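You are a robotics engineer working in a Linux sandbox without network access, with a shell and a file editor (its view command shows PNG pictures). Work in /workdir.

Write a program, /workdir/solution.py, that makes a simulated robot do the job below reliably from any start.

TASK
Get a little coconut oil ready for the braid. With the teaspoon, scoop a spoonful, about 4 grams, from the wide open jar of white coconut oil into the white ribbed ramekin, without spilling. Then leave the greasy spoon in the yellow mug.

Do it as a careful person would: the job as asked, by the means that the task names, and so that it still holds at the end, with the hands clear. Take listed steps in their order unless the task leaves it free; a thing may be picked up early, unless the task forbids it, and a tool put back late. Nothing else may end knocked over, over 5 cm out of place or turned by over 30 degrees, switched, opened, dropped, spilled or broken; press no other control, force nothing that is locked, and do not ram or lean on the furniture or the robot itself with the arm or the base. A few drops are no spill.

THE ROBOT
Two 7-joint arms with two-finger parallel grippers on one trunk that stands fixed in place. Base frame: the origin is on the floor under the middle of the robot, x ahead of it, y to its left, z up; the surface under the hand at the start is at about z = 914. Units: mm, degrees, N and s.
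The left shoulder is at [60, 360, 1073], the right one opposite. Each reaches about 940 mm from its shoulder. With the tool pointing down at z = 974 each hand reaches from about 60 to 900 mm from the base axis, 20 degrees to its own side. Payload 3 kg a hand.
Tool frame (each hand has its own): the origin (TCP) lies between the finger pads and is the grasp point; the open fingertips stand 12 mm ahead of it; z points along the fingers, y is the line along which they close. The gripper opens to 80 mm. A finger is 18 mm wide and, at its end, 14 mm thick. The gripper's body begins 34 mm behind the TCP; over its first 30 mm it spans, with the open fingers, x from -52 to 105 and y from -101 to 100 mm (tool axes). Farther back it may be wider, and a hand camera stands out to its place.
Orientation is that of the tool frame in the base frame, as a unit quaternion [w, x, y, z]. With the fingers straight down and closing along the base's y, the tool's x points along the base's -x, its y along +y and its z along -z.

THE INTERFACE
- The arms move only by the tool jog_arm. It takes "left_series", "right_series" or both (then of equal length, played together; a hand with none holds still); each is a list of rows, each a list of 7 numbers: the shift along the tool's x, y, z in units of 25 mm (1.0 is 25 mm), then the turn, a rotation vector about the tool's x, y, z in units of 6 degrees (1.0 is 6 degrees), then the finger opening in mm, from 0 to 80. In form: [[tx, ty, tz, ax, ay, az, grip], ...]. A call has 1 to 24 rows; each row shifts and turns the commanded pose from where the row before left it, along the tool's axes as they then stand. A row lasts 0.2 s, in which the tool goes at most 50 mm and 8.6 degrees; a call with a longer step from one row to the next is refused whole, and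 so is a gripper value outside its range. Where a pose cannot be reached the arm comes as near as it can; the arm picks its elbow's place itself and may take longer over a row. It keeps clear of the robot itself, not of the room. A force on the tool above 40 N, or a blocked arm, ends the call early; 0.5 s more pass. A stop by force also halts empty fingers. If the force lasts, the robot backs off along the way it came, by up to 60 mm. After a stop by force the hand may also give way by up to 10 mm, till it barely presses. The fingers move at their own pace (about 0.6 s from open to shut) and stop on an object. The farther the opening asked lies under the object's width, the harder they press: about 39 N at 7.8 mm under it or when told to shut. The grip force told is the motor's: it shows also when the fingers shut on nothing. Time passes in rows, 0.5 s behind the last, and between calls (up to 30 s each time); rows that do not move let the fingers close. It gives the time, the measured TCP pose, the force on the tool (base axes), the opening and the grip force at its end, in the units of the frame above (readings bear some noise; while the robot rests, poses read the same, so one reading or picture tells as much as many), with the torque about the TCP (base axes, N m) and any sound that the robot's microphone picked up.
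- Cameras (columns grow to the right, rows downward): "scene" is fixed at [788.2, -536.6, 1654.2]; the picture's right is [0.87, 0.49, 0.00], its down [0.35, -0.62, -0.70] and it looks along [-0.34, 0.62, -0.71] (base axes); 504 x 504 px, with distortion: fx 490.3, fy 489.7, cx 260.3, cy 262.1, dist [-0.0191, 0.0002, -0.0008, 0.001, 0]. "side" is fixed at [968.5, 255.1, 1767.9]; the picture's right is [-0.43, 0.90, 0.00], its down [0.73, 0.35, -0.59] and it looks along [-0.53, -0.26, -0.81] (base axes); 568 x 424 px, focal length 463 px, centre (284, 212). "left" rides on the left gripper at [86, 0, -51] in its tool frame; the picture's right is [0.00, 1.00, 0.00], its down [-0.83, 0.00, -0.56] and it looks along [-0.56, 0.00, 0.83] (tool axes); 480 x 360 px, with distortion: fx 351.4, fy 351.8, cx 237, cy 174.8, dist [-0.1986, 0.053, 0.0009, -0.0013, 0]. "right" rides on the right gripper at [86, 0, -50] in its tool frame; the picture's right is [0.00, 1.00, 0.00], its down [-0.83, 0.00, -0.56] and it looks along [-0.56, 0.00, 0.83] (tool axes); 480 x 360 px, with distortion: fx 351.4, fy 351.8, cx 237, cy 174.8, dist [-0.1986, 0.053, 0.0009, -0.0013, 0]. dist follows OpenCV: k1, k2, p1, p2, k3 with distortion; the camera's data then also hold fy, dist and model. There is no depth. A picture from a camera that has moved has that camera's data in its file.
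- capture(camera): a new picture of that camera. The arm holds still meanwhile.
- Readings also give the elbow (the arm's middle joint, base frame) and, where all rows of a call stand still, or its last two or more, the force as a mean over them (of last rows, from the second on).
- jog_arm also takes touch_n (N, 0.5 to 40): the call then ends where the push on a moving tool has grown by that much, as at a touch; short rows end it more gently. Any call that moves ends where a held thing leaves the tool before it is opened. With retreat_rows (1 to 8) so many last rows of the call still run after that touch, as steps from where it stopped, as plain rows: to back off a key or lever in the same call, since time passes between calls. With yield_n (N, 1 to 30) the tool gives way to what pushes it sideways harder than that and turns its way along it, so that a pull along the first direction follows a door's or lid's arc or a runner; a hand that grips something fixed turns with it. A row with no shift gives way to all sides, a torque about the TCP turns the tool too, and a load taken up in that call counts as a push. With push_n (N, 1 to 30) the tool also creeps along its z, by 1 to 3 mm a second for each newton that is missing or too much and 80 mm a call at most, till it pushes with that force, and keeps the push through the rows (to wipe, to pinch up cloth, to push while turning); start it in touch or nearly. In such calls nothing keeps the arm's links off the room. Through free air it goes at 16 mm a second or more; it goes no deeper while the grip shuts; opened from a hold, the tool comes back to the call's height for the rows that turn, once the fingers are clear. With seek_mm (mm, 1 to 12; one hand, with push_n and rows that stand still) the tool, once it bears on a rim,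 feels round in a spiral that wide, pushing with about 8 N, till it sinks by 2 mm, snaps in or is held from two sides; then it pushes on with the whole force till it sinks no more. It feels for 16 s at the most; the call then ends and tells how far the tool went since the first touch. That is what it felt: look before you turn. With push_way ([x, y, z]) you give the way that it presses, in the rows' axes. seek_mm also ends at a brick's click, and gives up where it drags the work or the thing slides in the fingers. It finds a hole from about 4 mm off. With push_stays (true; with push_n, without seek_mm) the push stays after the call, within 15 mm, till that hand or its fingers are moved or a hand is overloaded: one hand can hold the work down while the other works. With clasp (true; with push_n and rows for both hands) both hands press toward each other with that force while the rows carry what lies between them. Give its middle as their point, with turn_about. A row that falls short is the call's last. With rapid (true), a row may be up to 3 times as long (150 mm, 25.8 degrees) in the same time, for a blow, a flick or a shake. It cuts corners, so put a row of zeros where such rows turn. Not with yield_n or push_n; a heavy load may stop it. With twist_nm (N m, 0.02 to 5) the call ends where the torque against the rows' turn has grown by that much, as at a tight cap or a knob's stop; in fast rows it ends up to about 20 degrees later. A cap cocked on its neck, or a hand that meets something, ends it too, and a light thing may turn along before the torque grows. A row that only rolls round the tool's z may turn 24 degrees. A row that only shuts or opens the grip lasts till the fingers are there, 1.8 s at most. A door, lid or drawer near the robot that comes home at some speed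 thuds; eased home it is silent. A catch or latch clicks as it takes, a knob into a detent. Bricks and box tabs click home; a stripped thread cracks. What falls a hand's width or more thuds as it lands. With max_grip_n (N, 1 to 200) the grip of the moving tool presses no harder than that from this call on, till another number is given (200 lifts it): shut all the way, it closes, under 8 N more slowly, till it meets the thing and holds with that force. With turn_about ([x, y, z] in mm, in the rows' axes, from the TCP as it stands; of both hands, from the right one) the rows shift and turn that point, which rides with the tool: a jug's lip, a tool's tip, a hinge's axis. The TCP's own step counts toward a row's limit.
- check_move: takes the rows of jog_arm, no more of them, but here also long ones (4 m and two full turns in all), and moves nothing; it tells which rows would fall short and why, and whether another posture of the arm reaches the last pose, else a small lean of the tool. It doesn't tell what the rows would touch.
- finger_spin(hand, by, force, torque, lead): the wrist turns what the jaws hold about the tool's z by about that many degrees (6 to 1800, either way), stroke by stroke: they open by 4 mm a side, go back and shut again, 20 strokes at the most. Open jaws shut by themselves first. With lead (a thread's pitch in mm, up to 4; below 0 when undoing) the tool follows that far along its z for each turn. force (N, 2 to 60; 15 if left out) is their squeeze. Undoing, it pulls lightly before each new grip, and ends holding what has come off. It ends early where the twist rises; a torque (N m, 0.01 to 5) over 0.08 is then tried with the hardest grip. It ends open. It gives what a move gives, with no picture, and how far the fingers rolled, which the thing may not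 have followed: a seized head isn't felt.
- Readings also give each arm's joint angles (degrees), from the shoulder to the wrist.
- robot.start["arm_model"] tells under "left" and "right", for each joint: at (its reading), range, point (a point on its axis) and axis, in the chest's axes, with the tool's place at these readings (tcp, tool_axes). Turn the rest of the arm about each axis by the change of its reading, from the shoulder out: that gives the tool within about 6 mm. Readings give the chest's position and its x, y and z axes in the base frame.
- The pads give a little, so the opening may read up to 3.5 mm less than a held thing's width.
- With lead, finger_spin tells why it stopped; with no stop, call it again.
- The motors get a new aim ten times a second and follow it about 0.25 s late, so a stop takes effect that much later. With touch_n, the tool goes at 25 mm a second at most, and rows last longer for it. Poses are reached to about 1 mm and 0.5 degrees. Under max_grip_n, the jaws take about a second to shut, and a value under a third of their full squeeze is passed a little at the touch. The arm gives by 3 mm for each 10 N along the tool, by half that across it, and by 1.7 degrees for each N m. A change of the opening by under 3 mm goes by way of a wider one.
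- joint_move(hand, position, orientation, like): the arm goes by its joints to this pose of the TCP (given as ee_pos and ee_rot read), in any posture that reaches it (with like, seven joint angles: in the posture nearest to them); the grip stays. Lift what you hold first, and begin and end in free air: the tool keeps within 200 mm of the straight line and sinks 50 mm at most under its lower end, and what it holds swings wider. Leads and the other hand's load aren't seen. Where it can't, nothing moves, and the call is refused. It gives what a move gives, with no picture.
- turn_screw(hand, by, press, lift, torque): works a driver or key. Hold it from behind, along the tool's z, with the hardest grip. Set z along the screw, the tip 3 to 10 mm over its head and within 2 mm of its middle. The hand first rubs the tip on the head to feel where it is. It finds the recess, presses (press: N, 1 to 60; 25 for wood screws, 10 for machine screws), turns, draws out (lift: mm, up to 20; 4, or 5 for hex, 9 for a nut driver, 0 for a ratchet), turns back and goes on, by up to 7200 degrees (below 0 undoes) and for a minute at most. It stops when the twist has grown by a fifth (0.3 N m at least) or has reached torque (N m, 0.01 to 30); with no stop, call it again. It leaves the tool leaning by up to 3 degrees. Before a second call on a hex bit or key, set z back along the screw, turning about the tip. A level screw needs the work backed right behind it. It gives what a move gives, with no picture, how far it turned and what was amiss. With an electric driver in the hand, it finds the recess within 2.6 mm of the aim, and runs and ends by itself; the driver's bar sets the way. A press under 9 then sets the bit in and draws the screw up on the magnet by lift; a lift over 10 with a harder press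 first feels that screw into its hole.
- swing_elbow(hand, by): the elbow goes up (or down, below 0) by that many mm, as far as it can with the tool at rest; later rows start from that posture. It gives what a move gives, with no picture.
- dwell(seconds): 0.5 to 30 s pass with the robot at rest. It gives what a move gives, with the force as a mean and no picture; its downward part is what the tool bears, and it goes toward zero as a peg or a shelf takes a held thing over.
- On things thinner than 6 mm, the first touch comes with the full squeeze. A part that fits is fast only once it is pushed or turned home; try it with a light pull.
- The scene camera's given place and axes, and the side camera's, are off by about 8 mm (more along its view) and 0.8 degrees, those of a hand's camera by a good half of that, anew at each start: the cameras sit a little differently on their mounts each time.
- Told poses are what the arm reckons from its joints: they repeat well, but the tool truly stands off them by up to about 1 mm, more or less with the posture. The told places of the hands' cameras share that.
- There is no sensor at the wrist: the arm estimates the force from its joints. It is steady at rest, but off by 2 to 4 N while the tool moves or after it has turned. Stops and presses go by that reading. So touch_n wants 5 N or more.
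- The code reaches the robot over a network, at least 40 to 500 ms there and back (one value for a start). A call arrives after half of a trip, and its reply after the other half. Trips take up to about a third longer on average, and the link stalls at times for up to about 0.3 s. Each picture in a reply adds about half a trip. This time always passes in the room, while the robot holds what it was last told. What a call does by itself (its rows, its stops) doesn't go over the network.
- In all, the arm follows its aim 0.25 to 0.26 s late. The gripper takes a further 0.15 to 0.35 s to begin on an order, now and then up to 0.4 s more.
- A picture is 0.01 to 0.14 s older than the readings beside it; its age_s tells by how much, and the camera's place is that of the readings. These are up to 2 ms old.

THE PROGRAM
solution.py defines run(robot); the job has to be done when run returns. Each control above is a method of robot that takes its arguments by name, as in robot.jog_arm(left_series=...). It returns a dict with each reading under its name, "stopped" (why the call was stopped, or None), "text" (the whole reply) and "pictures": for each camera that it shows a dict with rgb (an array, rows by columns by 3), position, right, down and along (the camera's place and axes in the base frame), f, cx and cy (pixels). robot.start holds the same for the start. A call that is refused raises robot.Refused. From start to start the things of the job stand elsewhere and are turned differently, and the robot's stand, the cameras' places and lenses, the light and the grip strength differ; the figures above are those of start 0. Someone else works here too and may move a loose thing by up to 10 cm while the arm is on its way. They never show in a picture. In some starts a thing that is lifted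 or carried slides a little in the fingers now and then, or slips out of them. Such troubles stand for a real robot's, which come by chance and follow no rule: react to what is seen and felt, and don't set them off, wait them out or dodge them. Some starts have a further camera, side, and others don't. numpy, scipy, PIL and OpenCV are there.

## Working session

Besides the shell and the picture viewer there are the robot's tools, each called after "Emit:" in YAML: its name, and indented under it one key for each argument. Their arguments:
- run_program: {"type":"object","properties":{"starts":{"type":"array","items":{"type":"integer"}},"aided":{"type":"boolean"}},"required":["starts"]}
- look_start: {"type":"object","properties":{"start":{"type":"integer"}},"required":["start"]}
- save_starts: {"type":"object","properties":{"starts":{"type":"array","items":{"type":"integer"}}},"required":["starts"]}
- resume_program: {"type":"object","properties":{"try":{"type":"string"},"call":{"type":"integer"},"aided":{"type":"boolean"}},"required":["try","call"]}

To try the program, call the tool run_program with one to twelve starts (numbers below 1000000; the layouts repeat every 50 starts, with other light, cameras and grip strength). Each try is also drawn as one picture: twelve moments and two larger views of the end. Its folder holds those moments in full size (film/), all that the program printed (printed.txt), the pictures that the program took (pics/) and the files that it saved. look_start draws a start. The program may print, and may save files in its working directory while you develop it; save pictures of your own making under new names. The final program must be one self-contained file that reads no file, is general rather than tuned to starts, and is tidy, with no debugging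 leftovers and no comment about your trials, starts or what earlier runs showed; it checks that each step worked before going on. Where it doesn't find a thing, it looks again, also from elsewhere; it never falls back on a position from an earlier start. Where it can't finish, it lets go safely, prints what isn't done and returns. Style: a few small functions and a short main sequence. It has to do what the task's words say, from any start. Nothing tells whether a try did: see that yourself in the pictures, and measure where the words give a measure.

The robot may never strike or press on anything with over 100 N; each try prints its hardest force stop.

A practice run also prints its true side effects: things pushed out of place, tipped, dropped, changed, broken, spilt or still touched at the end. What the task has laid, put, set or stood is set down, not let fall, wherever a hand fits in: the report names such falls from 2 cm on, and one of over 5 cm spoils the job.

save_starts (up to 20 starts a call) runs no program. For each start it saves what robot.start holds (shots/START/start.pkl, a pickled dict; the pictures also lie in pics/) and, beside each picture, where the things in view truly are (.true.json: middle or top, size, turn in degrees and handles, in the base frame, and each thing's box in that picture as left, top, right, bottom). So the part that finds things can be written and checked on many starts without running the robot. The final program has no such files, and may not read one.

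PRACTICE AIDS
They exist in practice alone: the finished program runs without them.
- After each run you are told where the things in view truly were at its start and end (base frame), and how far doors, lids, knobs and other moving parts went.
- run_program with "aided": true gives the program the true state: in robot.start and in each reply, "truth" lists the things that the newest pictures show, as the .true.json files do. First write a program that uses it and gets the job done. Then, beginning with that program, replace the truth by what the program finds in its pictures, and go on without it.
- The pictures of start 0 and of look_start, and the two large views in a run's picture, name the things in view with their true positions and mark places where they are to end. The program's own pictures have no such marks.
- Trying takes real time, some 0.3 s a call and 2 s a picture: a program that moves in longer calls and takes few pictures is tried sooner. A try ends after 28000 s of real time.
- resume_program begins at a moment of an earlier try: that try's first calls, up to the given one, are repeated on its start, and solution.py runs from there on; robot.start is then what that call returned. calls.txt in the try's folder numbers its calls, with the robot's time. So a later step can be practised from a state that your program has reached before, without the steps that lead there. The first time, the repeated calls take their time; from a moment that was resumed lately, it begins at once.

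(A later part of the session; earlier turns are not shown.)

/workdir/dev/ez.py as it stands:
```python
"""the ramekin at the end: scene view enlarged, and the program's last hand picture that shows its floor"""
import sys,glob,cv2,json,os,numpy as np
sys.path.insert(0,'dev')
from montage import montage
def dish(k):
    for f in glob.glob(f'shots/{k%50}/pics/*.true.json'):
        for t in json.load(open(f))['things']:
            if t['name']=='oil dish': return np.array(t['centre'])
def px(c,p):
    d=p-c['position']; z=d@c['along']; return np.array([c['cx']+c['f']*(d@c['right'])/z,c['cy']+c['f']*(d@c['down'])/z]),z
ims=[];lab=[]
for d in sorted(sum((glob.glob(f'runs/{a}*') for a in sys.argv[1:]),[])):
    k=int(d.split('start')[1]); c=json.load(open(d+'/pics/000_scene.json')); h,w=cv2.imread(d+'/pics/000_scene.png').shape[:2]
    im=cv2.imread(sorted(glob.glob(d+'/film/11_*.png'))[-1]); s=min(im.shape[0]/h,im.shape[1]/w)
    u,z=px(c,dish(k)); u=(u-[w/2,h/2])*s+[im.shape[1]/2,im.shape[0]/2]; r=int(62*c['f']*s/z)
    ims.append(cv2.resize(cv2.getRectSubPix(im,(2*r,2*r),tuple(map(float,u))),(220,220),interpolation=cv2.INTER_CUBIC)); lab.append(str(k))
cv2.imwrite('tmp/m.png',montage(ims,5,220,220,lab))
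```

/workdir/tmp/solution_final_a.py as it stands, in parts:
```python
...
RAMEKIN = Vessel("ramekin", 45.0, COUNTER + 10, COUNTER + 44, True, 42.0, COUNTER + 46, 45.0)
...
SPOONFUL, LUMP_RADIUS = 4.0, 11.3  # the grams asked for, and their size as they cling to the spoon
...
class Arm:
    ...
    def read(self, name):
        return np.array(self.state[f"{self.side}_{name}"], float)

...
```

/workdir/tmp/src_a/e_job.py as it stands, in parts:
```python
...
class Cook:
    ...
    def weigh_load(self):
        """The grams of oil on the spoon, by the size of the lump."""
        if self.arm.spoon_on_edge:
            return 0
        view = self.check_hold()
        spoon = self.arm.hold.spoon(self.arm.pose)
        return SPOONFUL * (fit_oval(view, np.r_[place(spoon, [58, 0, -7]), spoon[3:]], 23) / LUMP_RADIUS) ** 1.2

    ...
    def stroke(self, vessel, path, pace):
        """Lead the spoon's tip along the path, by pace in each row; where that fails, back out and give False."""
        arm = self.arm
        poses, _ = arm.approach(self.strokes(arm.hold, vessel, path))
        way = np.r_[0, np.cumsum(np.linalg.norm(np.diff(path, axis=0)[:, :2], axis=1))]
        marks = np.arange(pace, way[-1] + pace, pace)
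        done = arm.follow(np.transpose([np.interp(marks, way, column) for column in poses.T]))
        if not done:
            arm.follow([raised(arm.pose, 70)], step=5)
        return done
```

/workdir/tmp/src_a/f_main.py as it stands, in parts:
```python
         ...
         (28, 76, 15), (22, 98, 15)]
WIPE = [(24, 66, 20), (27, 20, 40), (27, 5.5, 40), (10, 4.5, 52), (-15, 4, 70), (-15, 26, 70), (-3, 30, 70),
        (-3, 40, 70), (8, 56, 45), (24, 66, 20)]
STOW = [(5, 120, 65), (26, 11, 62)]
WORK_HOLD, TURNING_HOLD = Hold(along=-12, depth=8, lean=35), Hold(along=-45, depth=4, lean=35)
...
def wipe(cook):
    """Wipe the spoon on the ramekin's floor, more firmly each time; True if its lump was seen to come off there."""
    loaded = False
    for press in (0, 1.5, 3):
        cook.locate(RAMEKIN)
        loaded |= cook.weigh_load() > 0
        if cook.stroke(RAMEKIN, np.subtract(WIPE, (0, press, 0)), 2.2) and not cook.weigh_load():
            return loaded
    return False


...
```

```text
truly, at the end (base frame, mm): teaspoon middle [697.0, 78.0, 981.0], turned -79.0 degrees; coconut oil jar middle [387.0, 11.0, 954.0], turned 87.0 degrees; oil dish middle [565.0, -63.0, 937.0], turned -73.0 degrees; mug middle [680.0, 61.0, 961.0], turned -170.0 degrees; pizza key middle [453.0, -348.0, 1092.0], slid to -0.0 (shut 0.0, open 2.0); potato key middle [474.0, -348.0, 1092.0], slid to -0.0 (shut 0.0, open 2.0); start key middle [452.0, -348.0, 985.0], slid to -0.0 (shut 0.0, open 2.0); stop key middle [494.0, -348.0, 985.0], slid to -0.0 (shut 0.0, open 2.0); door release button middle [474.0, -346.0, 956.0], slid to -0.0 (shut 0.0, open 5.0); microwave middle [659.0, -519.0, 1049.0], turned -180.0 degrees; microwave door middle [700.0, -361.0, 1055.0], turned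 to -0.0 degrees (shut 0.0, open 100.0)
truly, parts that move: potato key slides from 0 (shut) to 2 (open) mm: -0 at the start, -0 to -0 on the way, -0 at the end; pizza key slides from 0 (shut) to 2 (open) mm: -0 at the start, -0 to -0 on the way, -0 at the end; popcorn key slides from 0 (shut) to 2 (open) mm: -0 at the start, -0 to -0 on the way, -0 at the end; plate key slides from 0 (shut) to 2 (open) mm: -0 at the start, -0 to -0 on the way, -0 at the end; veg key slides from 0 (shut) to 2 (open) mm: -0 at the start, -0 to -0 on the way, -0 at the end; drink key slides from 0 (shut) to 2 (open) mm: -0 at the start, -0 to -0 on the way, -0 at the end; soften key slides from 0 (shut) to 2 (open) mm: -0 at the start, -0 to -0 on the way, -0 at the end; melt key slides from 0 (shut) to 2 (open) mm: -0 at the start, -0 to -0 on the way, -0 at the end
The spoon carries about 4.4 g of oil.
Done: a spoonful of oil in the ramekin.
Done: the spoon in the mug.

start 925678: the program ran to its end; ended at 300 s after 174 calls; force stops 0; side effects: none; picture: runs/080_start925678/film.png
truly, at the start (base frame, mm): teaspoon middle [503.0, 372.0, 921.0], turned -137.0 degrees; coconut oil jar middle [466.0, -42.0, 954.0], turned 48.0 degrees; oil dish middle [600.0, -190.0, 937.0], turned 26.0 degrees; mug middle [743.0, -350.0, 961.0], turned -56.0 degrees; popcorn key middle [495.0, -448.0, 1092.0], slid to -0.0 (shut 0.0, open 2.0); drink key middle [495.0, -448.0, 1078.0], slid to -0.0 (shut 0.0, open 2.0); reheat key middle [495.0, -448.0, 1064.0], slid to -0.0 (shut 0.0, open 2.0); microwave door middle [700.0, -461.0, 1055.0], turned to -0.0 degrees (shut 0.0, open 100.0); door release button middle [473.0, -446.0, 956.0], slid to -0.0 (shut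 0.0, open 5.0); microwave middle [658.0, -619.0, 1049.0], turned 180.0 degrees
truly, at the end (base frame, mm): teaspoon middle [740.0, -348.0, 981.0], turned 122.0 degrees; coconut oil jar middle [466.0, -42.0, 954.0], turned 48.0 degrees; oil dish middle [600.0, -190.0, 937.0], turned 26.0 degrees; mug middle [743.0, -350.0, 961.0], turned -56.0 degrees; pizza key middle [453.0, -448.0, 1092.0], slid to -0.0 (shut 0.0, open 2.0); potato key middle [474.0, -448.0, 1092.0], slid to -0.0 (shut 0.0, open 2.0); veg key middle [453.0, -448.0, 1078.0], slid to -0.0 (shut 0.0, open 2.0); plate key middle [474.0, -448.0, 1078.0], slid to -0.0 (shut 0.0, open 2.0); popcorn key middle [495.0, -448.0, 1092.0], slid to -0.0 (shut 0.0, open 2.0); melt key middle [452.0, -448.0, 1064.0], slid to -0.0 (shut 0.0, open 2.0); drink key middle [495.0, -448.0, 1078.0], slid to -0.0 (shut 0.0, open 2.0); soften key middle [474.0, -448.0, 1064.0], slid to -0.0 (shut 0.0, open 2.0); one minute key middle [452.0, -448.0, 1050.0], slid to -0.0 (shut 0.0, open 2.0); reheat key middle [495.0, -448.0, 1064.0], slid to -0.0 (shut 0.0, open 2.0); thirty second key middle [474.0, -448.0, 1050.0], slid to -0.0 (shut 0.0, open 2.0); ten second key middle [495.0, -448.0, 1050.0], slid to -0.0 (shut 0.0, open 2.0)
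truly, parts that move: popcorn key slides from 0 (shut) to 2 (open) mm: -0 at the start, -0 to -0 on the way, -0 at the end; drink key slides from 0 (shut) to 2 (open) mm: -0 at the start, -0 to -0 on the way, -0 at the end; reheat key slides from 0 (shut) to 2 (open) mm: -0 at the start, -0 to -0 on the way, -0 at the end; microwave door turns from 0 (shut) to 100 (open) degrees: -0 at the start, -0 to -0 on the way, -0 at the end; door release button slides from 0 (shut) to 5 (open) mm: -0 at the start, -0 to -0 on the way, -0 at the end; potato key slides from 0 (shut) to 2 (open) mm: -0 at the start, -0 to -0 on the way, -0 at the end; plate key slides from 0 (shut) to 2 (open) mm: -0 at the start, -0 to -0 on the way, -0 at the end; veg key slides from 0 (shut) to 2 (open) mm: -0 at the start, -0 to -0 on the way, -0 at the end
The spoon carries about 4.1 g of oil.
Done: a spoonful of oil in the ramekin.
Done: the spoon in the mug.

start 98653: the program ran to its end; ended at 295 s after 123 calls; force stops 0; side effects: none; picture: runs/080_start98653/film.png
truly, at the start (base frame, mm): teaspoon middle [636.0, 366.0, 921.0], turned -32.0 degrees; coconut oil jar middle [729.0, -105.0, 954.0], turned 101.0 degrees; oil dish middle [592.0, -136.0, 937.0], turned 75.0 degrees; mug middle [771.0, -292.0, 961.0], turned 50.0 degrees; popcorn key middle [595.0, -398.0, 1092.0], slid to -0.0 (shut 0.0, open 2.0); potato key middle [574.0, -398.0, 1092.0], slid to -0.0 (shut 0.0, open 2.0); pizza key middle [553.0, -398.0, 1092.0], slid to -0.0 (shut 0.0, open 2.0); drink key middle [595.0, -398.0, 1078.0], slid to -0.0 (shut 0.0, open 2.0); plate key middle [574.0, -398.0, 1078.0], slid to -0.0 (shut 0.0, open 2.0); veg key middle [553.0, -398.0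, 1078.0], slid to -0.0 (shut 0.0, open 2.0); reheat key middle [595.0, -398.0, 1064.0], slid to -0.0 (shut 0.0, open 2.0); soften key middle [574.0, -398.0, 1064.0], slid to -0.0 (shut 0.0, open 2.0); melt key middle [552.0, -398.0, 1064.0], slid to -0.0 (shut 0.0, open 2.0); ten second key middle [595.0, -398.0, 1050.0], slid to -0.0 (shut 0.0, open 2.0); thirty second key middle [574.0, -398.0, 1050.0], slid to -0.0 (shut 0.0, open 2.0); one minute key middle [552.0, -398.0, 1050.0], slid to -0.0 (shut 0.0, open 2.0)
truly, at the end (base frame, mm): teaspoon middle [762.0, -318.0, 980.0], turned 108.0 degrees; coconut oil jar middle [729.0, -105.0, 954.0], turned 101.0 degrees; oil dish middle [592.0, -136.0, 937.0], turned 75.0 degrees; mug middle [771.0, -292.0, 961.0], turned 50.0 degrees; pizza key middle [553.0, -398.0, 1092.0], slid to -0.0 (shut 0.0, open 2.0); veg key middle [553.0, -398.0, 1078.0], slid to -0.0 (shut 0.0, open 2.0); potato key middle [574.0, -398.0, 1092.0], slid to -0.0 (shut 0.0, open 2.0); melt key middle [552.0, -398.0, 1064.0], slid to -0.0 (shut 0.0, open 2.0); plate key middle [574.0, -398.0, 1078.0], slid to -0.0 (shut 0.0, open 2.0); one minute key middle [552.0, -398.0, 1050.0], slid to -0.0 (shut 0.0, open 2.0); popcorn key middle [595.0, -398.0, 1092.0], slid to -0.0 (shut 0.0, open 2.0); soften key middle [574.0, -398.0, 1064.0], slid to -0.0 (shut 0.0, open 2.0); drink key middle [595.0, -398.0, 1078.0], slid to -0.0 (shut 0.0, open 2.0); reheat key middle [595.0, -398.0, 1064.0], slid to -0.0 (shut 0.0, open 2.0); ten second key middle [595.0, -398.0, 1050.0], slid to -0.0 (shut 0.0, open 2.0); start key middle [552.0, -398.0, 985.0], slid to -0.0 (shut 0.0, open 2.0)
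truly, parts that move: popcorn key slides from 0 (shut) to 2 (open) mm: -0 at the start, -0 to -0 on the way, -0 at the end; potato key slides from 0 (shut) to 2 (open) mm: -0 at the start, -0 to -0 on the way, -0 at the end; pizza key slides from 0 (shut) to 2 (open) mm: -0 at the start, -0 to -0 on the way, -0 at the end; drink key slides from 0 (shut) to 2 (open) mm: -0 at the start, -0 to -0 on the way, -0 at the end; plate key slides from 0 (shut) to 2 (open) mm: -0 at the start, -0 to -0 on the way, -0 at the end; veg key slides from 0 (shut) to 2 (open) mm: -0 at the start, -0 to -0 on the way, -0 at the end; reheat key slides from 0 (shut) to 2 (open) mm: -0 at the start, -0 to -0 on the way, -0 at the end; soften key slides from 0 (shut) to 2 (open) mm: -0 at the start, -0 to -0 on the way, -0 at the end
The spoon carries about 3.8 g of oil.
Done: a spoonful of oil in the ramekin.
Done: the spoon in the mug.

start 338401: the program ran to its end; ended at 264 s after 119 calls; force stops 0; side effects: none; picture: runs/080_start338401/film.png
truly, at the start (base frame, mm): teaspoon middle [577.0, 419.0, 921.0], turned -85.0 degrees; coconut oil jar middle [426.0, -108.0, 954.0], turned -68.0 degrees; oil dish middle [529.0, 11.0, 937.0], turned -175.0 degrees; mug middle [611.0, -145.0, 961.0], turned 152.0 degrees; popcorn key middle [495.0, -398.0, 1092.0], slid to -0.0 (shut 0.0, open 2.0); potato key middle [474.0, -398.0, 1092.0], slid to -0.0 (shut 0.0, open 2.0); drink key middle [495.0, -398.0, 1078.0], slid to -0.0 (shut 0.0, open 2.0); pizza key middle [453.0, -398.0, 1092.0], slid to -0.0 (shut 0.0, open 2.0); plate key middle [474.0, -398.0, 1078.0], slid to -0.0 (shut 0.0, open 2.0); reheat key middle [495.0, -398.0, 1064.0], slid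 to -0.0 (shut 0.0, open 2.0); veg key middle [453.0, -398.0, 1078.0], slid to -0.0 (shut 0.0, open 2.0); soften key middle [474.0, -398.0, 1064.0], slid to -0.0 (shut 0.0, open 2.0); ten second key middle [495.0, -398.0, 1050.0], slid to -0.0 (shut 0.0, open 2.0); melt key middle [452.0, -398.0, 1064.0], slid to -0.0 (shut 0.0, open 2.0); thirty second key middle [474.0, -398.0, 1050.0], slid to -0.0 (shut 0.0, open 2.0); one minute key middle [452.0, -398.0, 1050.0], slid to -0.0 (shut 0.0, open 2.0)
truly, at the end (base frame, mm): teaspoon middle [615.0, -147.0, 980.0], turned -31.0 degrees; coconut oil jar middle [426.0, -108.0, 954.0], turned -68.0 degrees; oil dish middle [529.0, 11.0, 937.0], turned -175.0 degrees; mug middle [611.0, -145.0, 961.0], turned 152.0 degrees; pizza key middle [453.0, -398.0, 1092.0], slid to -0.0 (shut 0.0, open 2.0); potato key middle [474.0, -398.0, 1092.0], slid to -0.0 (shut 0.0, open 2.0); veg key middle [453.0, -398.0, 1078.0], slid to -0.0 (shut 0.0, open 2.0); plate key middle [474.0, -398.0, 1078.0], slid to -0.0 (shut 0.0, open 2.0); popcorn key middle [495.0, -398.0, 1092.0], slid to -0.0 (shut 0.0, open 2.0); melt key middle [452.0, -398.0, 1064.0], slid to -0.0 (shut 0.0, open 2.0); drink key middle [495.0, -398.0, 1078.0], slid to -0.0 (shut 0.0, open 2.0); soften key middle [474.0, -398.0, 1064.0], slid to -0.0 (shut 0.0, open 2.0); one minute key middle [452.0, -398.0, 1050.0], slid to -0.0 (shut 0.0, open 2.0); thirty second key middle [474.0, -398.0, 1050.0], slid to -0.0 (shut 0.0, open 2.0); reheat key middle [495.0, -398.0, 1064.0], slid to -0.0 (shut 0.0, open 2.0); ten second key middle [495.0, -398.0, 1050.0], slid to -0.0 (shut 0.0, open 2.0)
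truly, parts that move: popcorn key slides from 0 (shut) to 2 (open) mm: -0 at the start, -0 to -0 on the way, -0 at the end; potato key slides from 0 (shut) to 2 (open) mm: -0 at the start, -0 to -0 on the way, -0 at the end; drink key slides from 0 (shut) to 2 (open) mm: -0 at the start, -0 to -0 on the way, -0 at the end; pizza key slides from 0 (shut) to 2 (open) mm: -0 at the start, -0 to -0 on the way, -0 at the end; plate key slides from 0 (shut) to 2 (open) mm: -0 at the start, -0 to -0 on the way, -0 at the end; reheat key slides from 0 (shut) to 2 (open) mm: -0 at the start, -0 to -0 on the way, -0 at the end; veg key slides from 0 (shut) to 2 (open) mm: -0 at the start, -0 to -0 on the way, -0 at the end; soften key slides from 0 (shut) to 2 (open) mm: -0 at the start, -0 to -0 on the way, -0 at the end
The spoon carries about 3.8 g of oil.
Done: a spoonful of oil in the ramekin.
Done: the spoon in the mug.

start 814332: the program ran to its end; ended at 267 s after 119 calls; force stops 0; side effects: none; picture: runs/080_start814332/film.png
truly, at the start (base frame, mm): teaspoon middle [539.0, 121.0, 921.0], turned -157.0 degrees; coconut oil jar middle [492.0, -232.0, 954.0], turned 50.0 degrees; oil dish middle [649.0, -181.0, 937.0], turned 51.0 degrees; mug middle [789.0, -227.0, 961.0], turned 75.0 degrees; popcorn key middle [545.0, -398.0, 1092.0], slid to -0.0 (shut 0.0, open 2.0); potato key middle [524.0, -398.0, 1092.0], slid to -0.0 (shut 0.0, open 2.0); pizza key middle [503.0, -398.0, 1092.0], slid to -0.0 (shut 0.0, open 2.0); drink key middle [545.0, -398.0, 1078.0], slid to -0.0 (shut 0.0, open 2.0); veg key middle [503.0, -398.0, 1078.0], slid to -0.0 (shut 0.0, open 2.0); microwave door middle [750.0, -411.0, 1055.0], turned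 to -0.0 degrees (shut 0.0, open 100.0); microwave middle [709.0, -569.0, 1049.0], turned -180.0 degrees; stop key middle [544.0, -398.0, 985.0], slid to -0.0 (shut 0.0, open 2.0); door release button middle [524.0, -396.0, 956.0], slid to -0.0 (shut 0.0, open 5.0); harbour picture middle [413.0, -787.0, 1355.0], turned 180.0 degrees; glass turntable middle [748.0, -575.0, 959.0], turned to 0.0 degrees (shut 0.0, open 360.0)
truly, at the end (base frame, mm): teaspoon middle [793.0, -254.0, 980.0], turned 128.0 degrees; coconut oil jar middle [492.0, -232.0, 954.0], turned 50.0 degrees; oil dish middle [649.0, -181.0, 937.0], turned 51.0 degrees; mug middle [789.0, -227.0, 961.0], turned 75.0 degrees; pizza key middle [503.0, -398.0, 1092.0], slid to -0.0 (shut 0.0, open 2.0); veg key middle [503.0, -398.0, 1078.0], slid to -0.0 (shut 0.0, open 2.0); potato key middle [524.0, -398.0, 1092.0], slid to -0.0 (shut 0.0, open 2.0); drink key middle [545.0, -398.0, 1078.0], slid to -0.0 (shut 0.0, open 2.0); stop key middle [544.0, -398.0, 985.0], slid to -0.0 (shut 0.0, open 2.0); door release button middle [524.0, -396.0, 956.0], slid to -0.0 (shut 0.0, open 5.0); harbour picture middle [413.0, -787.0, 1355.0], turned 180.0 degrees; microwave middle [709.0, -569.0, 1049.0], turned -180.0 degrees
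truly, parts that move: popcorn key slides from 0 (shut) to 2 (open) mm: -0 at the start, -0 to -0 on the way, -0 at the end; potato key slides from 0 (shut) to 2 (open) mm: -0 at the start, -0 to -0 on the way, -0 at the end; pizza key slides from 0 (shut) to 2 (open) mm: -0 at the start, -0 to -0 on the way, -0 at the end; drink key slides from 0 (shut) to 2 (open) mm: -0 at the start, -0 to -0 on the way, -0 at the end; veg key slides from 0 (shut) to 2 (open) mm: -0 at the start, -0 to -0 on the way, -0 at the end; microwave door turns from 0 (shut) to 100 (open) degrees: -0 at the start, -0 to -0 on the way, -0 at the end; stop key slides from 0 (shut) to 2 (open) mm: -0 at the start, -0 to -0 on the way, -0 at the end; door release button slides from 0 (shut) to 5 (open) mm: -0 at the start, -0 to -0 on the way, -0 at the end
The spoon carries about 3.8 g of oil.
Done: a spoonful of oil in the ramekin.
Done: the spoon in the mug.

start 872170: the program ran to its end; ended at 259 s after 125 calls; force stops 0; side effects: none; picture: runs/080_start872170/film.png
truly, at the start (base frame, mm): teaspoon middle [613.0, 227.0, 921.0], turned -98.0 degrees; coconut oil jar middle [453.0, -52.0, 954.0], turned -31.0 degrees; oil dish middle [681.0, 37.0, 937.0], turned -103.0 degrees; mug middle [702.0, -264.0, 961.0], turned -109.0 degrees; popcorn key middle [545.0, -348.0, 1092.0], slid to -0.0 (shut 0.0, open 2.0); potato key middle [524.0, -348.0, 1092.0], slid to -0.0 (shut 0.0, open 2.0); pizza key middle [503.0, -348.0, 1092.0], slid to -0.0 (shut 0.0, open 2.0); drink key middle [545.0, -348.0, 1078.0], slid to -0.0 (shut 0.0, open 2.0); plate key middle [524.0, -348.0, 1078.0], slid to -0.0 (shut 0.0, open 2.0); veg key middle [503.0, -348.0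, 1078.0], slid to -0.0 (shut 0.0, open 2.0); reheat key middle [545.0, -348.0, 1064.0], slid to -0.0 (shut 0.0, open 2.0); soften key middle [524.0, -348.0, 1064.0], slid to -0.0 (shut 0.0, open 2.0); melt key middle [503.0, -348.0, 1064.0], slid to -0.0 (shut 0.0, open 2.0); ten second key middle [545.0, -348.0, 1050.0], slid to -0.0 (shut 0.0, open 2.0); thirty second key middle [524.0, -348.0, 1050.0], slid to -0.0 (shut 0.0, open 2.0); one minute key middle [503.0, -348.0, 1050.0], slid to -0.0 (shut 0.0, open 2.0)
truly, at the end (base frame, mm): teaspoon middle [717.0, -260.0, 982.0], turned 127.0 degrees; coconut oil jar middle [453.0, -52.0, 954.0], turned -31.0 degrees; oil dish middle [681.0, 37.0, 937.0], turned -103.0 degrees; mug middle [702.0, -264.0, 961.0], turned -109.0 degrees; pizza key middle [503.0, -348.0, 1092.0], slid to -0.0 (shut 0.0, open 2.0); veg key middle [503.0, -348.0, 1078.0], slid to -0.0 (shut 0.0, open 2.0); potato key middle [524.0, -348.0, 1092.0], slid to -0.0 (shut 0.0, open 2.0); melt key middle [503.0, -348.0, 1064.0], slid to -0.0 (shut 0.0, open 2.0); plate key middle [524.0, -348.0, 1078.0], slid to -0.0 (shut 0.0, open 2.0); popcorn key middle [545.0, -348.0, 1092.0], slid to -0.0 (shut 0.0, open 2.0); one minute key middle [503.0, -348.0, 1050.0], slid to -0.0 (shut 0.0, open 2.0); soften key middle [524.0, -348.0, 1064.0], slid to -0.0 (shut 0.0, open 2.0); drink key middle [545.0, -348.0, 1078.0], slid to -0.0 (shut 0.0, open 2.0); thirty second key middle [524.0, -348.0, 1050.0], slid to -0.0 (shut 0.0, open 2.0); reheat key middle [545.0, -348.0, 1064.0], slid to -0.0 (shut 0.0, open 2.0); ten second key middle [545.0, -348.0, 1050.0], slid to -0.0 (shut 0.0, open 2.0)
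truly, parts that move: popcorn key slides from 0 (shut) to 2 (open) mm: -0 at the start, -0 to -0 on the way, -0 at the end; potato key slides from 0 (shut) to 2 (open) mm: -0 at the start, -0 to -0 on the way, -0 at the end; pizza key slides from 0 (shut) to 2 (open) mm: -0 at the start, -0 to -0 on the way, -0 at the end; drink key slides from 0 (shut) to 2 (open) mm: -0 at the start, -0 to -0 on the way, -0 at the end; plate key slides from 0 (shut) to 2 (open) mm: -0 at the start, -0 to -0 on the way, -0 at the end; veg key slides from 0 (shut) to 2 (open) mm: -0 at the start, -0 to -0 on the way, -0 at the end; reheat key slides from 0 (shut) to 2 (open) mm: -0 at the start, -0 to -0 on the way, -0 at the end; soften key slides from 0 (shut) to 2 (open) mm: -0 at the start, -0 to -0 on the way, -0 at the end
The spoon carries about 3.8 g of oil.
Done: a spoonful of oil in the ramekin.
Done: the spoon in the mug.

start 701557: the program ran to its end; ended at 236 s after 109 calls; force stops 0; side effects: none; picture: runs/080_start701557/film.png
truly, at the start (base frame, mm): teaspoon middle [536.0, 225.0, 921.0], turned 34.0 degrees; coconut oil jar middle [647.0, -116.0, 954.0], turned 96.0 degrees; oil dish middle [685.0, 39.0, 937.0], turned -123.0 degrees; mug middle [630.0, -255.0, 961.0], turned 101.0 degrees; popcorn key middle [545.0, -348.0, 1092.0], slid to -0.0 (shut 0.0, open 2.0); potato key middle [524.0, -348.0, 1092.0], slid to -0.0 (shut 0.0, open 2.0); pizza key middle [503.0, -348.0, 1092.0], slid to -0.0 (shut 0.0, open 2.0); drink key middle [545.0, -348.0, 1078.0], slid to -0.0 (shut 0.0, open 2.0); plate key middle [524.0, -348.0, 1078.0], slid to -0.0 (shut 0.0, open 2.0); veg key middle [503.0, -348.0, 1078.0], slid to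 -0.0 (shut 0.0, open 2.0); reheat key middle [545.0, -348.0, 1064.0], slid to -0.0 (shut 0.0, open 2.0); soften key middle [524.0, -348.0, 1064.0], slid to -0.0 (shut 0.0, open 2.0); melt key middle [503.0, -348.0, 1064.0], slid to -0.0 (shut 0.0, open 2.0); ten second key middle [545.0, -348.0, 1050.0], slid to -0.0 (shut 0.0, open 2.0); thirty second key middle [524.0, -348.0, 1050.0], slid to -0.0 (shut 0.0, open 2.0); one minute key middle [503.0, -348.0, 1050.0], slid to -0.0 (shut 0.0, open 2.0)
truly, at the end (base frame, mm): teaspoon middle [646.0, -291.0, 985.0], turned 123.0 degrees; coconut oil jar middle [647.0, -116.0, 954.0], turned 96.0 degrees; oil dish middle [685.0, 39.0, 937.0], turned -123.0 degrees; mug middle [630.0, -255.0, 961.0], turned 101.0 degrees; pizza key middle [503.0, -348.0, 1092.0], slid to -0.0 (shut 0.0, open 2.0); veg key middle [503.0, -348.0, 1078.0], slid to -0.0 (shut 0.0, open 2.0); potato key middle [524.0, -348.0, 1092.0], slid to -0.0 (shut 0.0, open 2.0); melt key middle [503.0, -348.0, 1064.0], slid to -0.0 (shut 0.0, open 2.0); plate key middle [524.0, -348.0, 1078.0], slid to -0.0 (shut 0.0, open 2.0); popcorn key middle [545.0, -348.0, 1092.0], slid to -0.0 (shut 0.0, open 2.0); one minute key middle [503.0, -348.0, 1050.0], slid to -0.0 (shut 0.0, open 2.0); soften key middle [524.0, -348.0, 1064.0], slid to -0.0 (shut 0.0, open 2.0); drink key middle [545.0, -348.0, 1078.0], slid to -0.0 (shut 0.0, open 2.0); thirty second key middle [524.0, -348.0, 1050.0], slid to -0.0 (shut 0.0, open 2.0); reheat key middle [545.0, -348.0, 1064.0], slid to -0.0 (shut 0.0, open 2.0); ten second key middle [545.0, -348.0, 1050.0], slid to -0.0 (shut 0.0, open 2.0)
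truly, parts that move: popcorn key slides from 0 (shut) to 2 (open) mm: -0 at the start, -0 to -0 on the way, -0 at the end; potato key slides from 0 (shut) to 2 (open) mm: -0 at the start, -0 to -0 on the way, -0 at the end; pizza key slides from 0 (shut) to 2 (open) mm: -0 at the start, -0 to -0 on the way, -0 at the end; drink key slides from 0 (shut) to 2 (open) mm: -0 at the start, -0 to -0 on the way, -0 at the end; plate key slides from 0 (shut) to 2 (open) mm: -0 at the start, -0 to -0 on the way, -0 at the end; veg key slides from 0 (shut) to 2 (open) mm: -0 at the start, -0 to -0 on the way, -0 at the end; reheat key slides from 0 (shut) to 2 (open) mm: -0 at the start, -0 to -0 on the way, -0 at the end; soften key slides from 0 (shut) to 2 (open) mm: -0 at the start, -0 to -0 on the way, -0 at the end
The spoon carries about 3.6 g of oil.
Done: a spoonful of oil in the ramekin.
Done: the spoon in the mug.

start 640139: the program ran to its end; ended at 238 s after 107 calls; force stops 0; side effects: none; picture: runs/080_start640139/film.png
truly, at the start (base frame, mm): teaspoon middle [701.0, 442.0, 921.0], turned 110.0 degrees; coconut oil jar middle [491.0, 17.0, 954.0], turned 14.0 degrees; oil dish middle [832.0, -31.0, 937.0], turned 47.0 degrees; mug middle [747.0, -178.0, 961.0], turned 56.0 degrees; veg key middle [553.0, -398.0, 1078.0], slid to -0.0 (shut 0.0, open 2.0); potato key middle [574.0, -398.0, 1092.0], slid to -0.0 (shut 0.0, open 2.0); plate key middle [574.0, -398.0, 1078.0], slid to -0.0 (shut 0.0, open 2.0); melt key middle [552.0, -398.0, 1064.0], slid to -0.0 (shut 0.0, open 2.0); popcorn key middle [595.0, -398.0, 1092.0], slid to -0.0 (shut 0.0, open 2.0); soften key middle [574.0, -398.0, 1064.0], slid to -0.0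 (shut 0.0, open 2.0); drink key middle [595.0, -398.0, 1078.0], slid to -0.0 (shut 0.0, open 2.0); one minute key middle [552.0, -398.0, 1050.0], slid to -0.0 (shut 0.0, open 2.0); thirty second key middle [574.0, -398.0, 1050.0], slid to -0.0 (shut 0.0, open 2.0); reheat key middle [595.0, -398.0, 1064.0], slid to -0.0 (shut 0.0, open 2.0); three key middle [552.0, -398.0, 1030.0], slid to -0.0 (shut 0.0, open 2.0); ten second key middle [595.0, -398.0, 1050.0], slid to -0.0 (shut 0.0, open 2.0)
truly, at the end (base frame, mm): teaspoon middle [745.0, -202.0, 980.0], turned 138.0 degrees; coconut oil jar middle [491.0, 17.0, 954.0], turned 14.0 degrees; oil dish middle [832.0, -31.0, 937.0], turned 47.0 degrees; mug middle [747.0, -178.0, 961.0], turned 56.0 degrees; stop key middle [594.0, -398.0, 985.0], slid to -0.0 (shut 0.0, open 2.0); harbour picture middle [463.0, -787.0, 1355.0], turned 180.0 degrees; door release button middle [573.0, -396.0, 956.0], slid to -0.0 (shut 0.0, open 5.0)
truly, parts that move: veg key slides from 0 (shut) to 2 (open) mm: -0 at the start, -0 to -0 on the way, -0 at the end; potato key slides from 0 (shut) to 2 (open) mm: -0 at the start, -0 to -0 on the way, -0 at the end; plate key slides from 0 (shut) to 2 (open) mm: -0 at the start, -0 to -0 on the way, -0 at the end; melt key slides from 0 (shut) to 2 (open) mm: -0 at the start, -0 to -0 on the way, -0 at the end; popcorn key slides from 0 (shut) to 2 (open) mm: -0 at the start, -0 to -0 on the way, -0 at the end; soften key slides from 0 (shut) to 2 (open) mm: -0 at the start, -0 to -0 on the way, -0 at the end; drink key slides from 0 (shut) to 2 (open) mm: -0 at the start, -0 to -0 on the way, -0 at the end; one minute key slides from 0 (shut) to 2 (open) mm: -0 at the start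, -0 to -0 on the way, -0 at the end
The spoon carries about 4.0 g of oil.
Done: a spoonful of oil in the ramekin.
Done: the spoon in the mug.

start 533347: the program ran to its end; ended at 215 s after 94 calls; force stops 0; side effects: none; picture: runs/080_start533347/film.png
truly, at the start (base frame, mm): teaspoon middle [647.0, 268.0, 921.0], turned 162.0 degrees; coconut oil jar middle [624.0, -48.0, 954.0], turned -12.0 degrees; oil dish middle [838.0, -81.0, 937.0], turned 47.0 degrees; mug middle [734.0, -239.0, 961.0], turned -69.0 degrees; popcorn key middle [595.0, -448.0, 1092.0], slid to -0.0 (shut 0.0, open 2.0); potato key middle [574.0, -448.0, 1092.0], slid to -0.0 (shut 0.0, open 2.0); pizza key middle [553.0, -448.0, 1092.0], slid to -0.0 (shut 0.0, open 2.0); drink key middle [595.0, -448.0, 1078.0], slid to -0.0 (shut 0.0, open 2.0); plate key middle [574.0, -448.0, 1078.0], slid to -0.0 (shut 0.0, open 2.0); veg key middle [553.0, -448.0, 1078.0], slid to -0.0 (shut 0.0, open 2.0); reheat key middle [595.0, -448.0, 1064.0], slid to -0.0 (shut 0.0, open 2.0); soften key middle [574.0, -448.0, 1064.0], slid to -0.0 (shut 0.0, open 2.0); melt key middle [552.0, -448.0, 1064.0], slid to -0.0 (shut 0.0, open 2.0); ten second key middle [595.0, -448.0, 1050.0], slid to -0.0 (shut 0.0, open 2.0); thirty second key middle [574.0, -448.0, 1050.0], slid to -0.0 (shut 0.0, open 2.0); one minute key middle [552.0, -448.0, 1050.0], slid to -0.0 (shut 0.0, open 2.0)
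truly, at the end (base frame, mm): teaspoon middle [736.0, -213.0, 980.0], turned -130.0 degrees; coconut oil jar middle [624.0, -48.0, 954.0], turned -12.0 degrees; oil dish middle [838.0, -81.0, 937.0], turned 47.0 degrees; mug middle [734.0, -239.0, 961.0], turned -69.0 degrees; pizza key middle [553.0, -448.0, 1092.0], slid to -0.0 (shut 0.0, open 2.0); veg key middle [553.0, -448.0, 1078.0], slid to -0.0 (shut 0.0, open 2.0); potato key middle [574.0, -448.0, 1092.0], slid to -0.0 (shut 0.0, open 2.0); melt key middle [552.0, -448.0, 1064.0], slid to -0.0 (shut 0.0, open 2.0); plate key middle [574.0, -448.0, 1078.0], slid to -0.0 (shut 0.0, open 2.0); one minute key middle [552.0, -448.0, 1050.0], slid to -0.0 (shut 0.0, open 2.0); popcorn key middle [595.0, -448.0, 1092.0], slid to -0.0 (shut 0.0, open 2.0); soften key middle [574.0, -448.0, 1064.0], slid to -0.0 (shut 0.0, open 2.0); drink key middle [595.0, -448.0, 1078.0], slid to -0.0 (shut 0.0, open 2.0); thirty second key middle [574.0, -448.0, 1050.0], slid to -0.0 (shut 0.0, open 2.0); reheat key middle [595.0, -448.0, 1064.0], slid to -0.0 (shut 0.0, open 2.0); ten second key middle [595.0, -448.0, 1050.0], slid to -0.0 (shut 0.0, open 2.0)
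truly, parts that move: popcorn key slides from 0 (shut) to 2 (open) mm: -0 at the start, -0 to -0 on the way, -0 at the end; potato key slides from 0 (shut) to 2 (open) mm: -0 at the start, -0 to -0 on the way, -0 at the end; pizza key slides from 0 (shut) to 2 (open) mm: -0 at the start, -0 to -0 on the way, -0 at the end; drink key slides from 0 (shut) to 2 (open) mm: -0 at the start, -0 to -0 on the way, -0 at the end; plate key slides from 0 (shut) to 2 (open) mm: -0 at the start, -0 to -0 on the way, -0 at the end; veg key slides from 0 (shut) to 2 (open) mm: -0 at the start, -0 to -0 on the way, -0 at the end; reheat key slides from 0 (shut) to 2 (open) mm: -0 at the start, -0 to -0 on the way, -0 at the end; soften key slides from 0 (shut) to 2 (open) mm: -0 at the start, -0 to -0 on the way, -0 at the end
The spoon carries about 4.1 g of oil.
Done: a spoonful of oil in the ramekin.
Done: the spoon in the mug.
```

```bash
cd /workdir && python - <<'E'
def rep(p,a,b):
    s=open(p).read(); assert s.count(a)==1,a
    open(p,'w').write(s.replace(a,b))
rep('src/f_main.py','''WIPE = [(24, 66, 20), (27, 20, 40), (27, 5.5, 40), (10, 4.5, 52), (-15, 4, 70), (-15, 26, 70), (-3, 30, 70),
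        (-3, 40, 70), (8, 56, 45), (24, 66, 20)]
''','''WIPE = [(24, 66, 20), (27, 20, 40), (27, 5.5, 40), (22, 4.5, 68), (-15, 4, 70), (-15, 26, 70), (-3, 30, 70),
        (-3, 58, 70)]
STEEP_WIPE = [WIPE[-1], (25, 30, 68), *WIPE[3:]]
''')
rep('src/f_main.py','''        if cook.stroke(RAMEKIN, np.subtract(WIPE, (0, press, 0)), 2.2) and not cook.weigh_load():
            return loaded
''','''        for path in (WIPE, STEEP_WIPE):  # a lump left hanging at the tip would creep under a levelled spoon
            if not cook.stroke(RAMEKIN, np.subtract(path, (0, press, 0)), 2.2):
                break
            if cook.weigh_load() < 0.6 * SPOONFUL:
                return loaded
''')
rep('src/e_job.py','''        way = np.r_[0, np.cumsum(np.linalg.norm(np.diff(path, axis=0)[:, :2], axis=1))]
''','''        ahead, rise, tilt = np.abs(np.diff(path, axis=0)).T
        way = np.r_[0, np.cumsum(np.maximum(np.hypot(ahead, rise), 0.7 * tilt))]
''')
E
dev/build.sh final; diff tmp/solution_final_a.py solution.py; dev/build.sh; python -m py_compile solution.py && grep -c STEEP_WIPE solution.py; python dev/ez.py 080
```

```text
932c932,933
<         way = np.r_[0, np.cumsum(np.linalg.norm(np.diff(path, axis=0)[:, :2], axis=1))]
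---
>         ahead, rise, tilt = np.abs(np.diff(path, axis=0)).T
>         way = np.r_[0, np.cumsum(np.maximum(np.hypot(ahead, rise), 0.7 * tilt))]
945,946c946,948
< WIPE = [(24, 66, 20), (27, 20, 40), (27, 5.5, 40), (10, 4.5, 52), (-15, 4, 70), (-15, 26, 70), (-3, 30, 70),
<         (-3, 40, 70), (8, 56, 45), (24, 66, 20)]
---
> WIPE = [(24, 66, 20), (27, 20, 40), (27, 5.5, 40), (22, 4.5, 68), (-15, 4, 70), (-15, 26, 70), (-3, 30, 70),
>         (-3, 58, 70)]
> STEEP_WIPE = [WIPE[-1], (25, 30, 68), *WIPE[3:]]
976,977c978,982
<         if cook.stroke(RAMEKIN, np.subtract(WIPE, (0, press, 0)), 2.2) and not cook.weigh_load():
<             return loaded
---
>         for path in (WIPE, STEEP_WIPE):  # a lump left hanging at the tip would creep under a levelled spoon
>             if not cook.stroke(RAMEKIN, np.subtract(path, (0, press, 0)), 2.2):
>                 break
>             if cook.weigh_load() < 0.6 * SPOONFUL:
>                 return loaded
2
```

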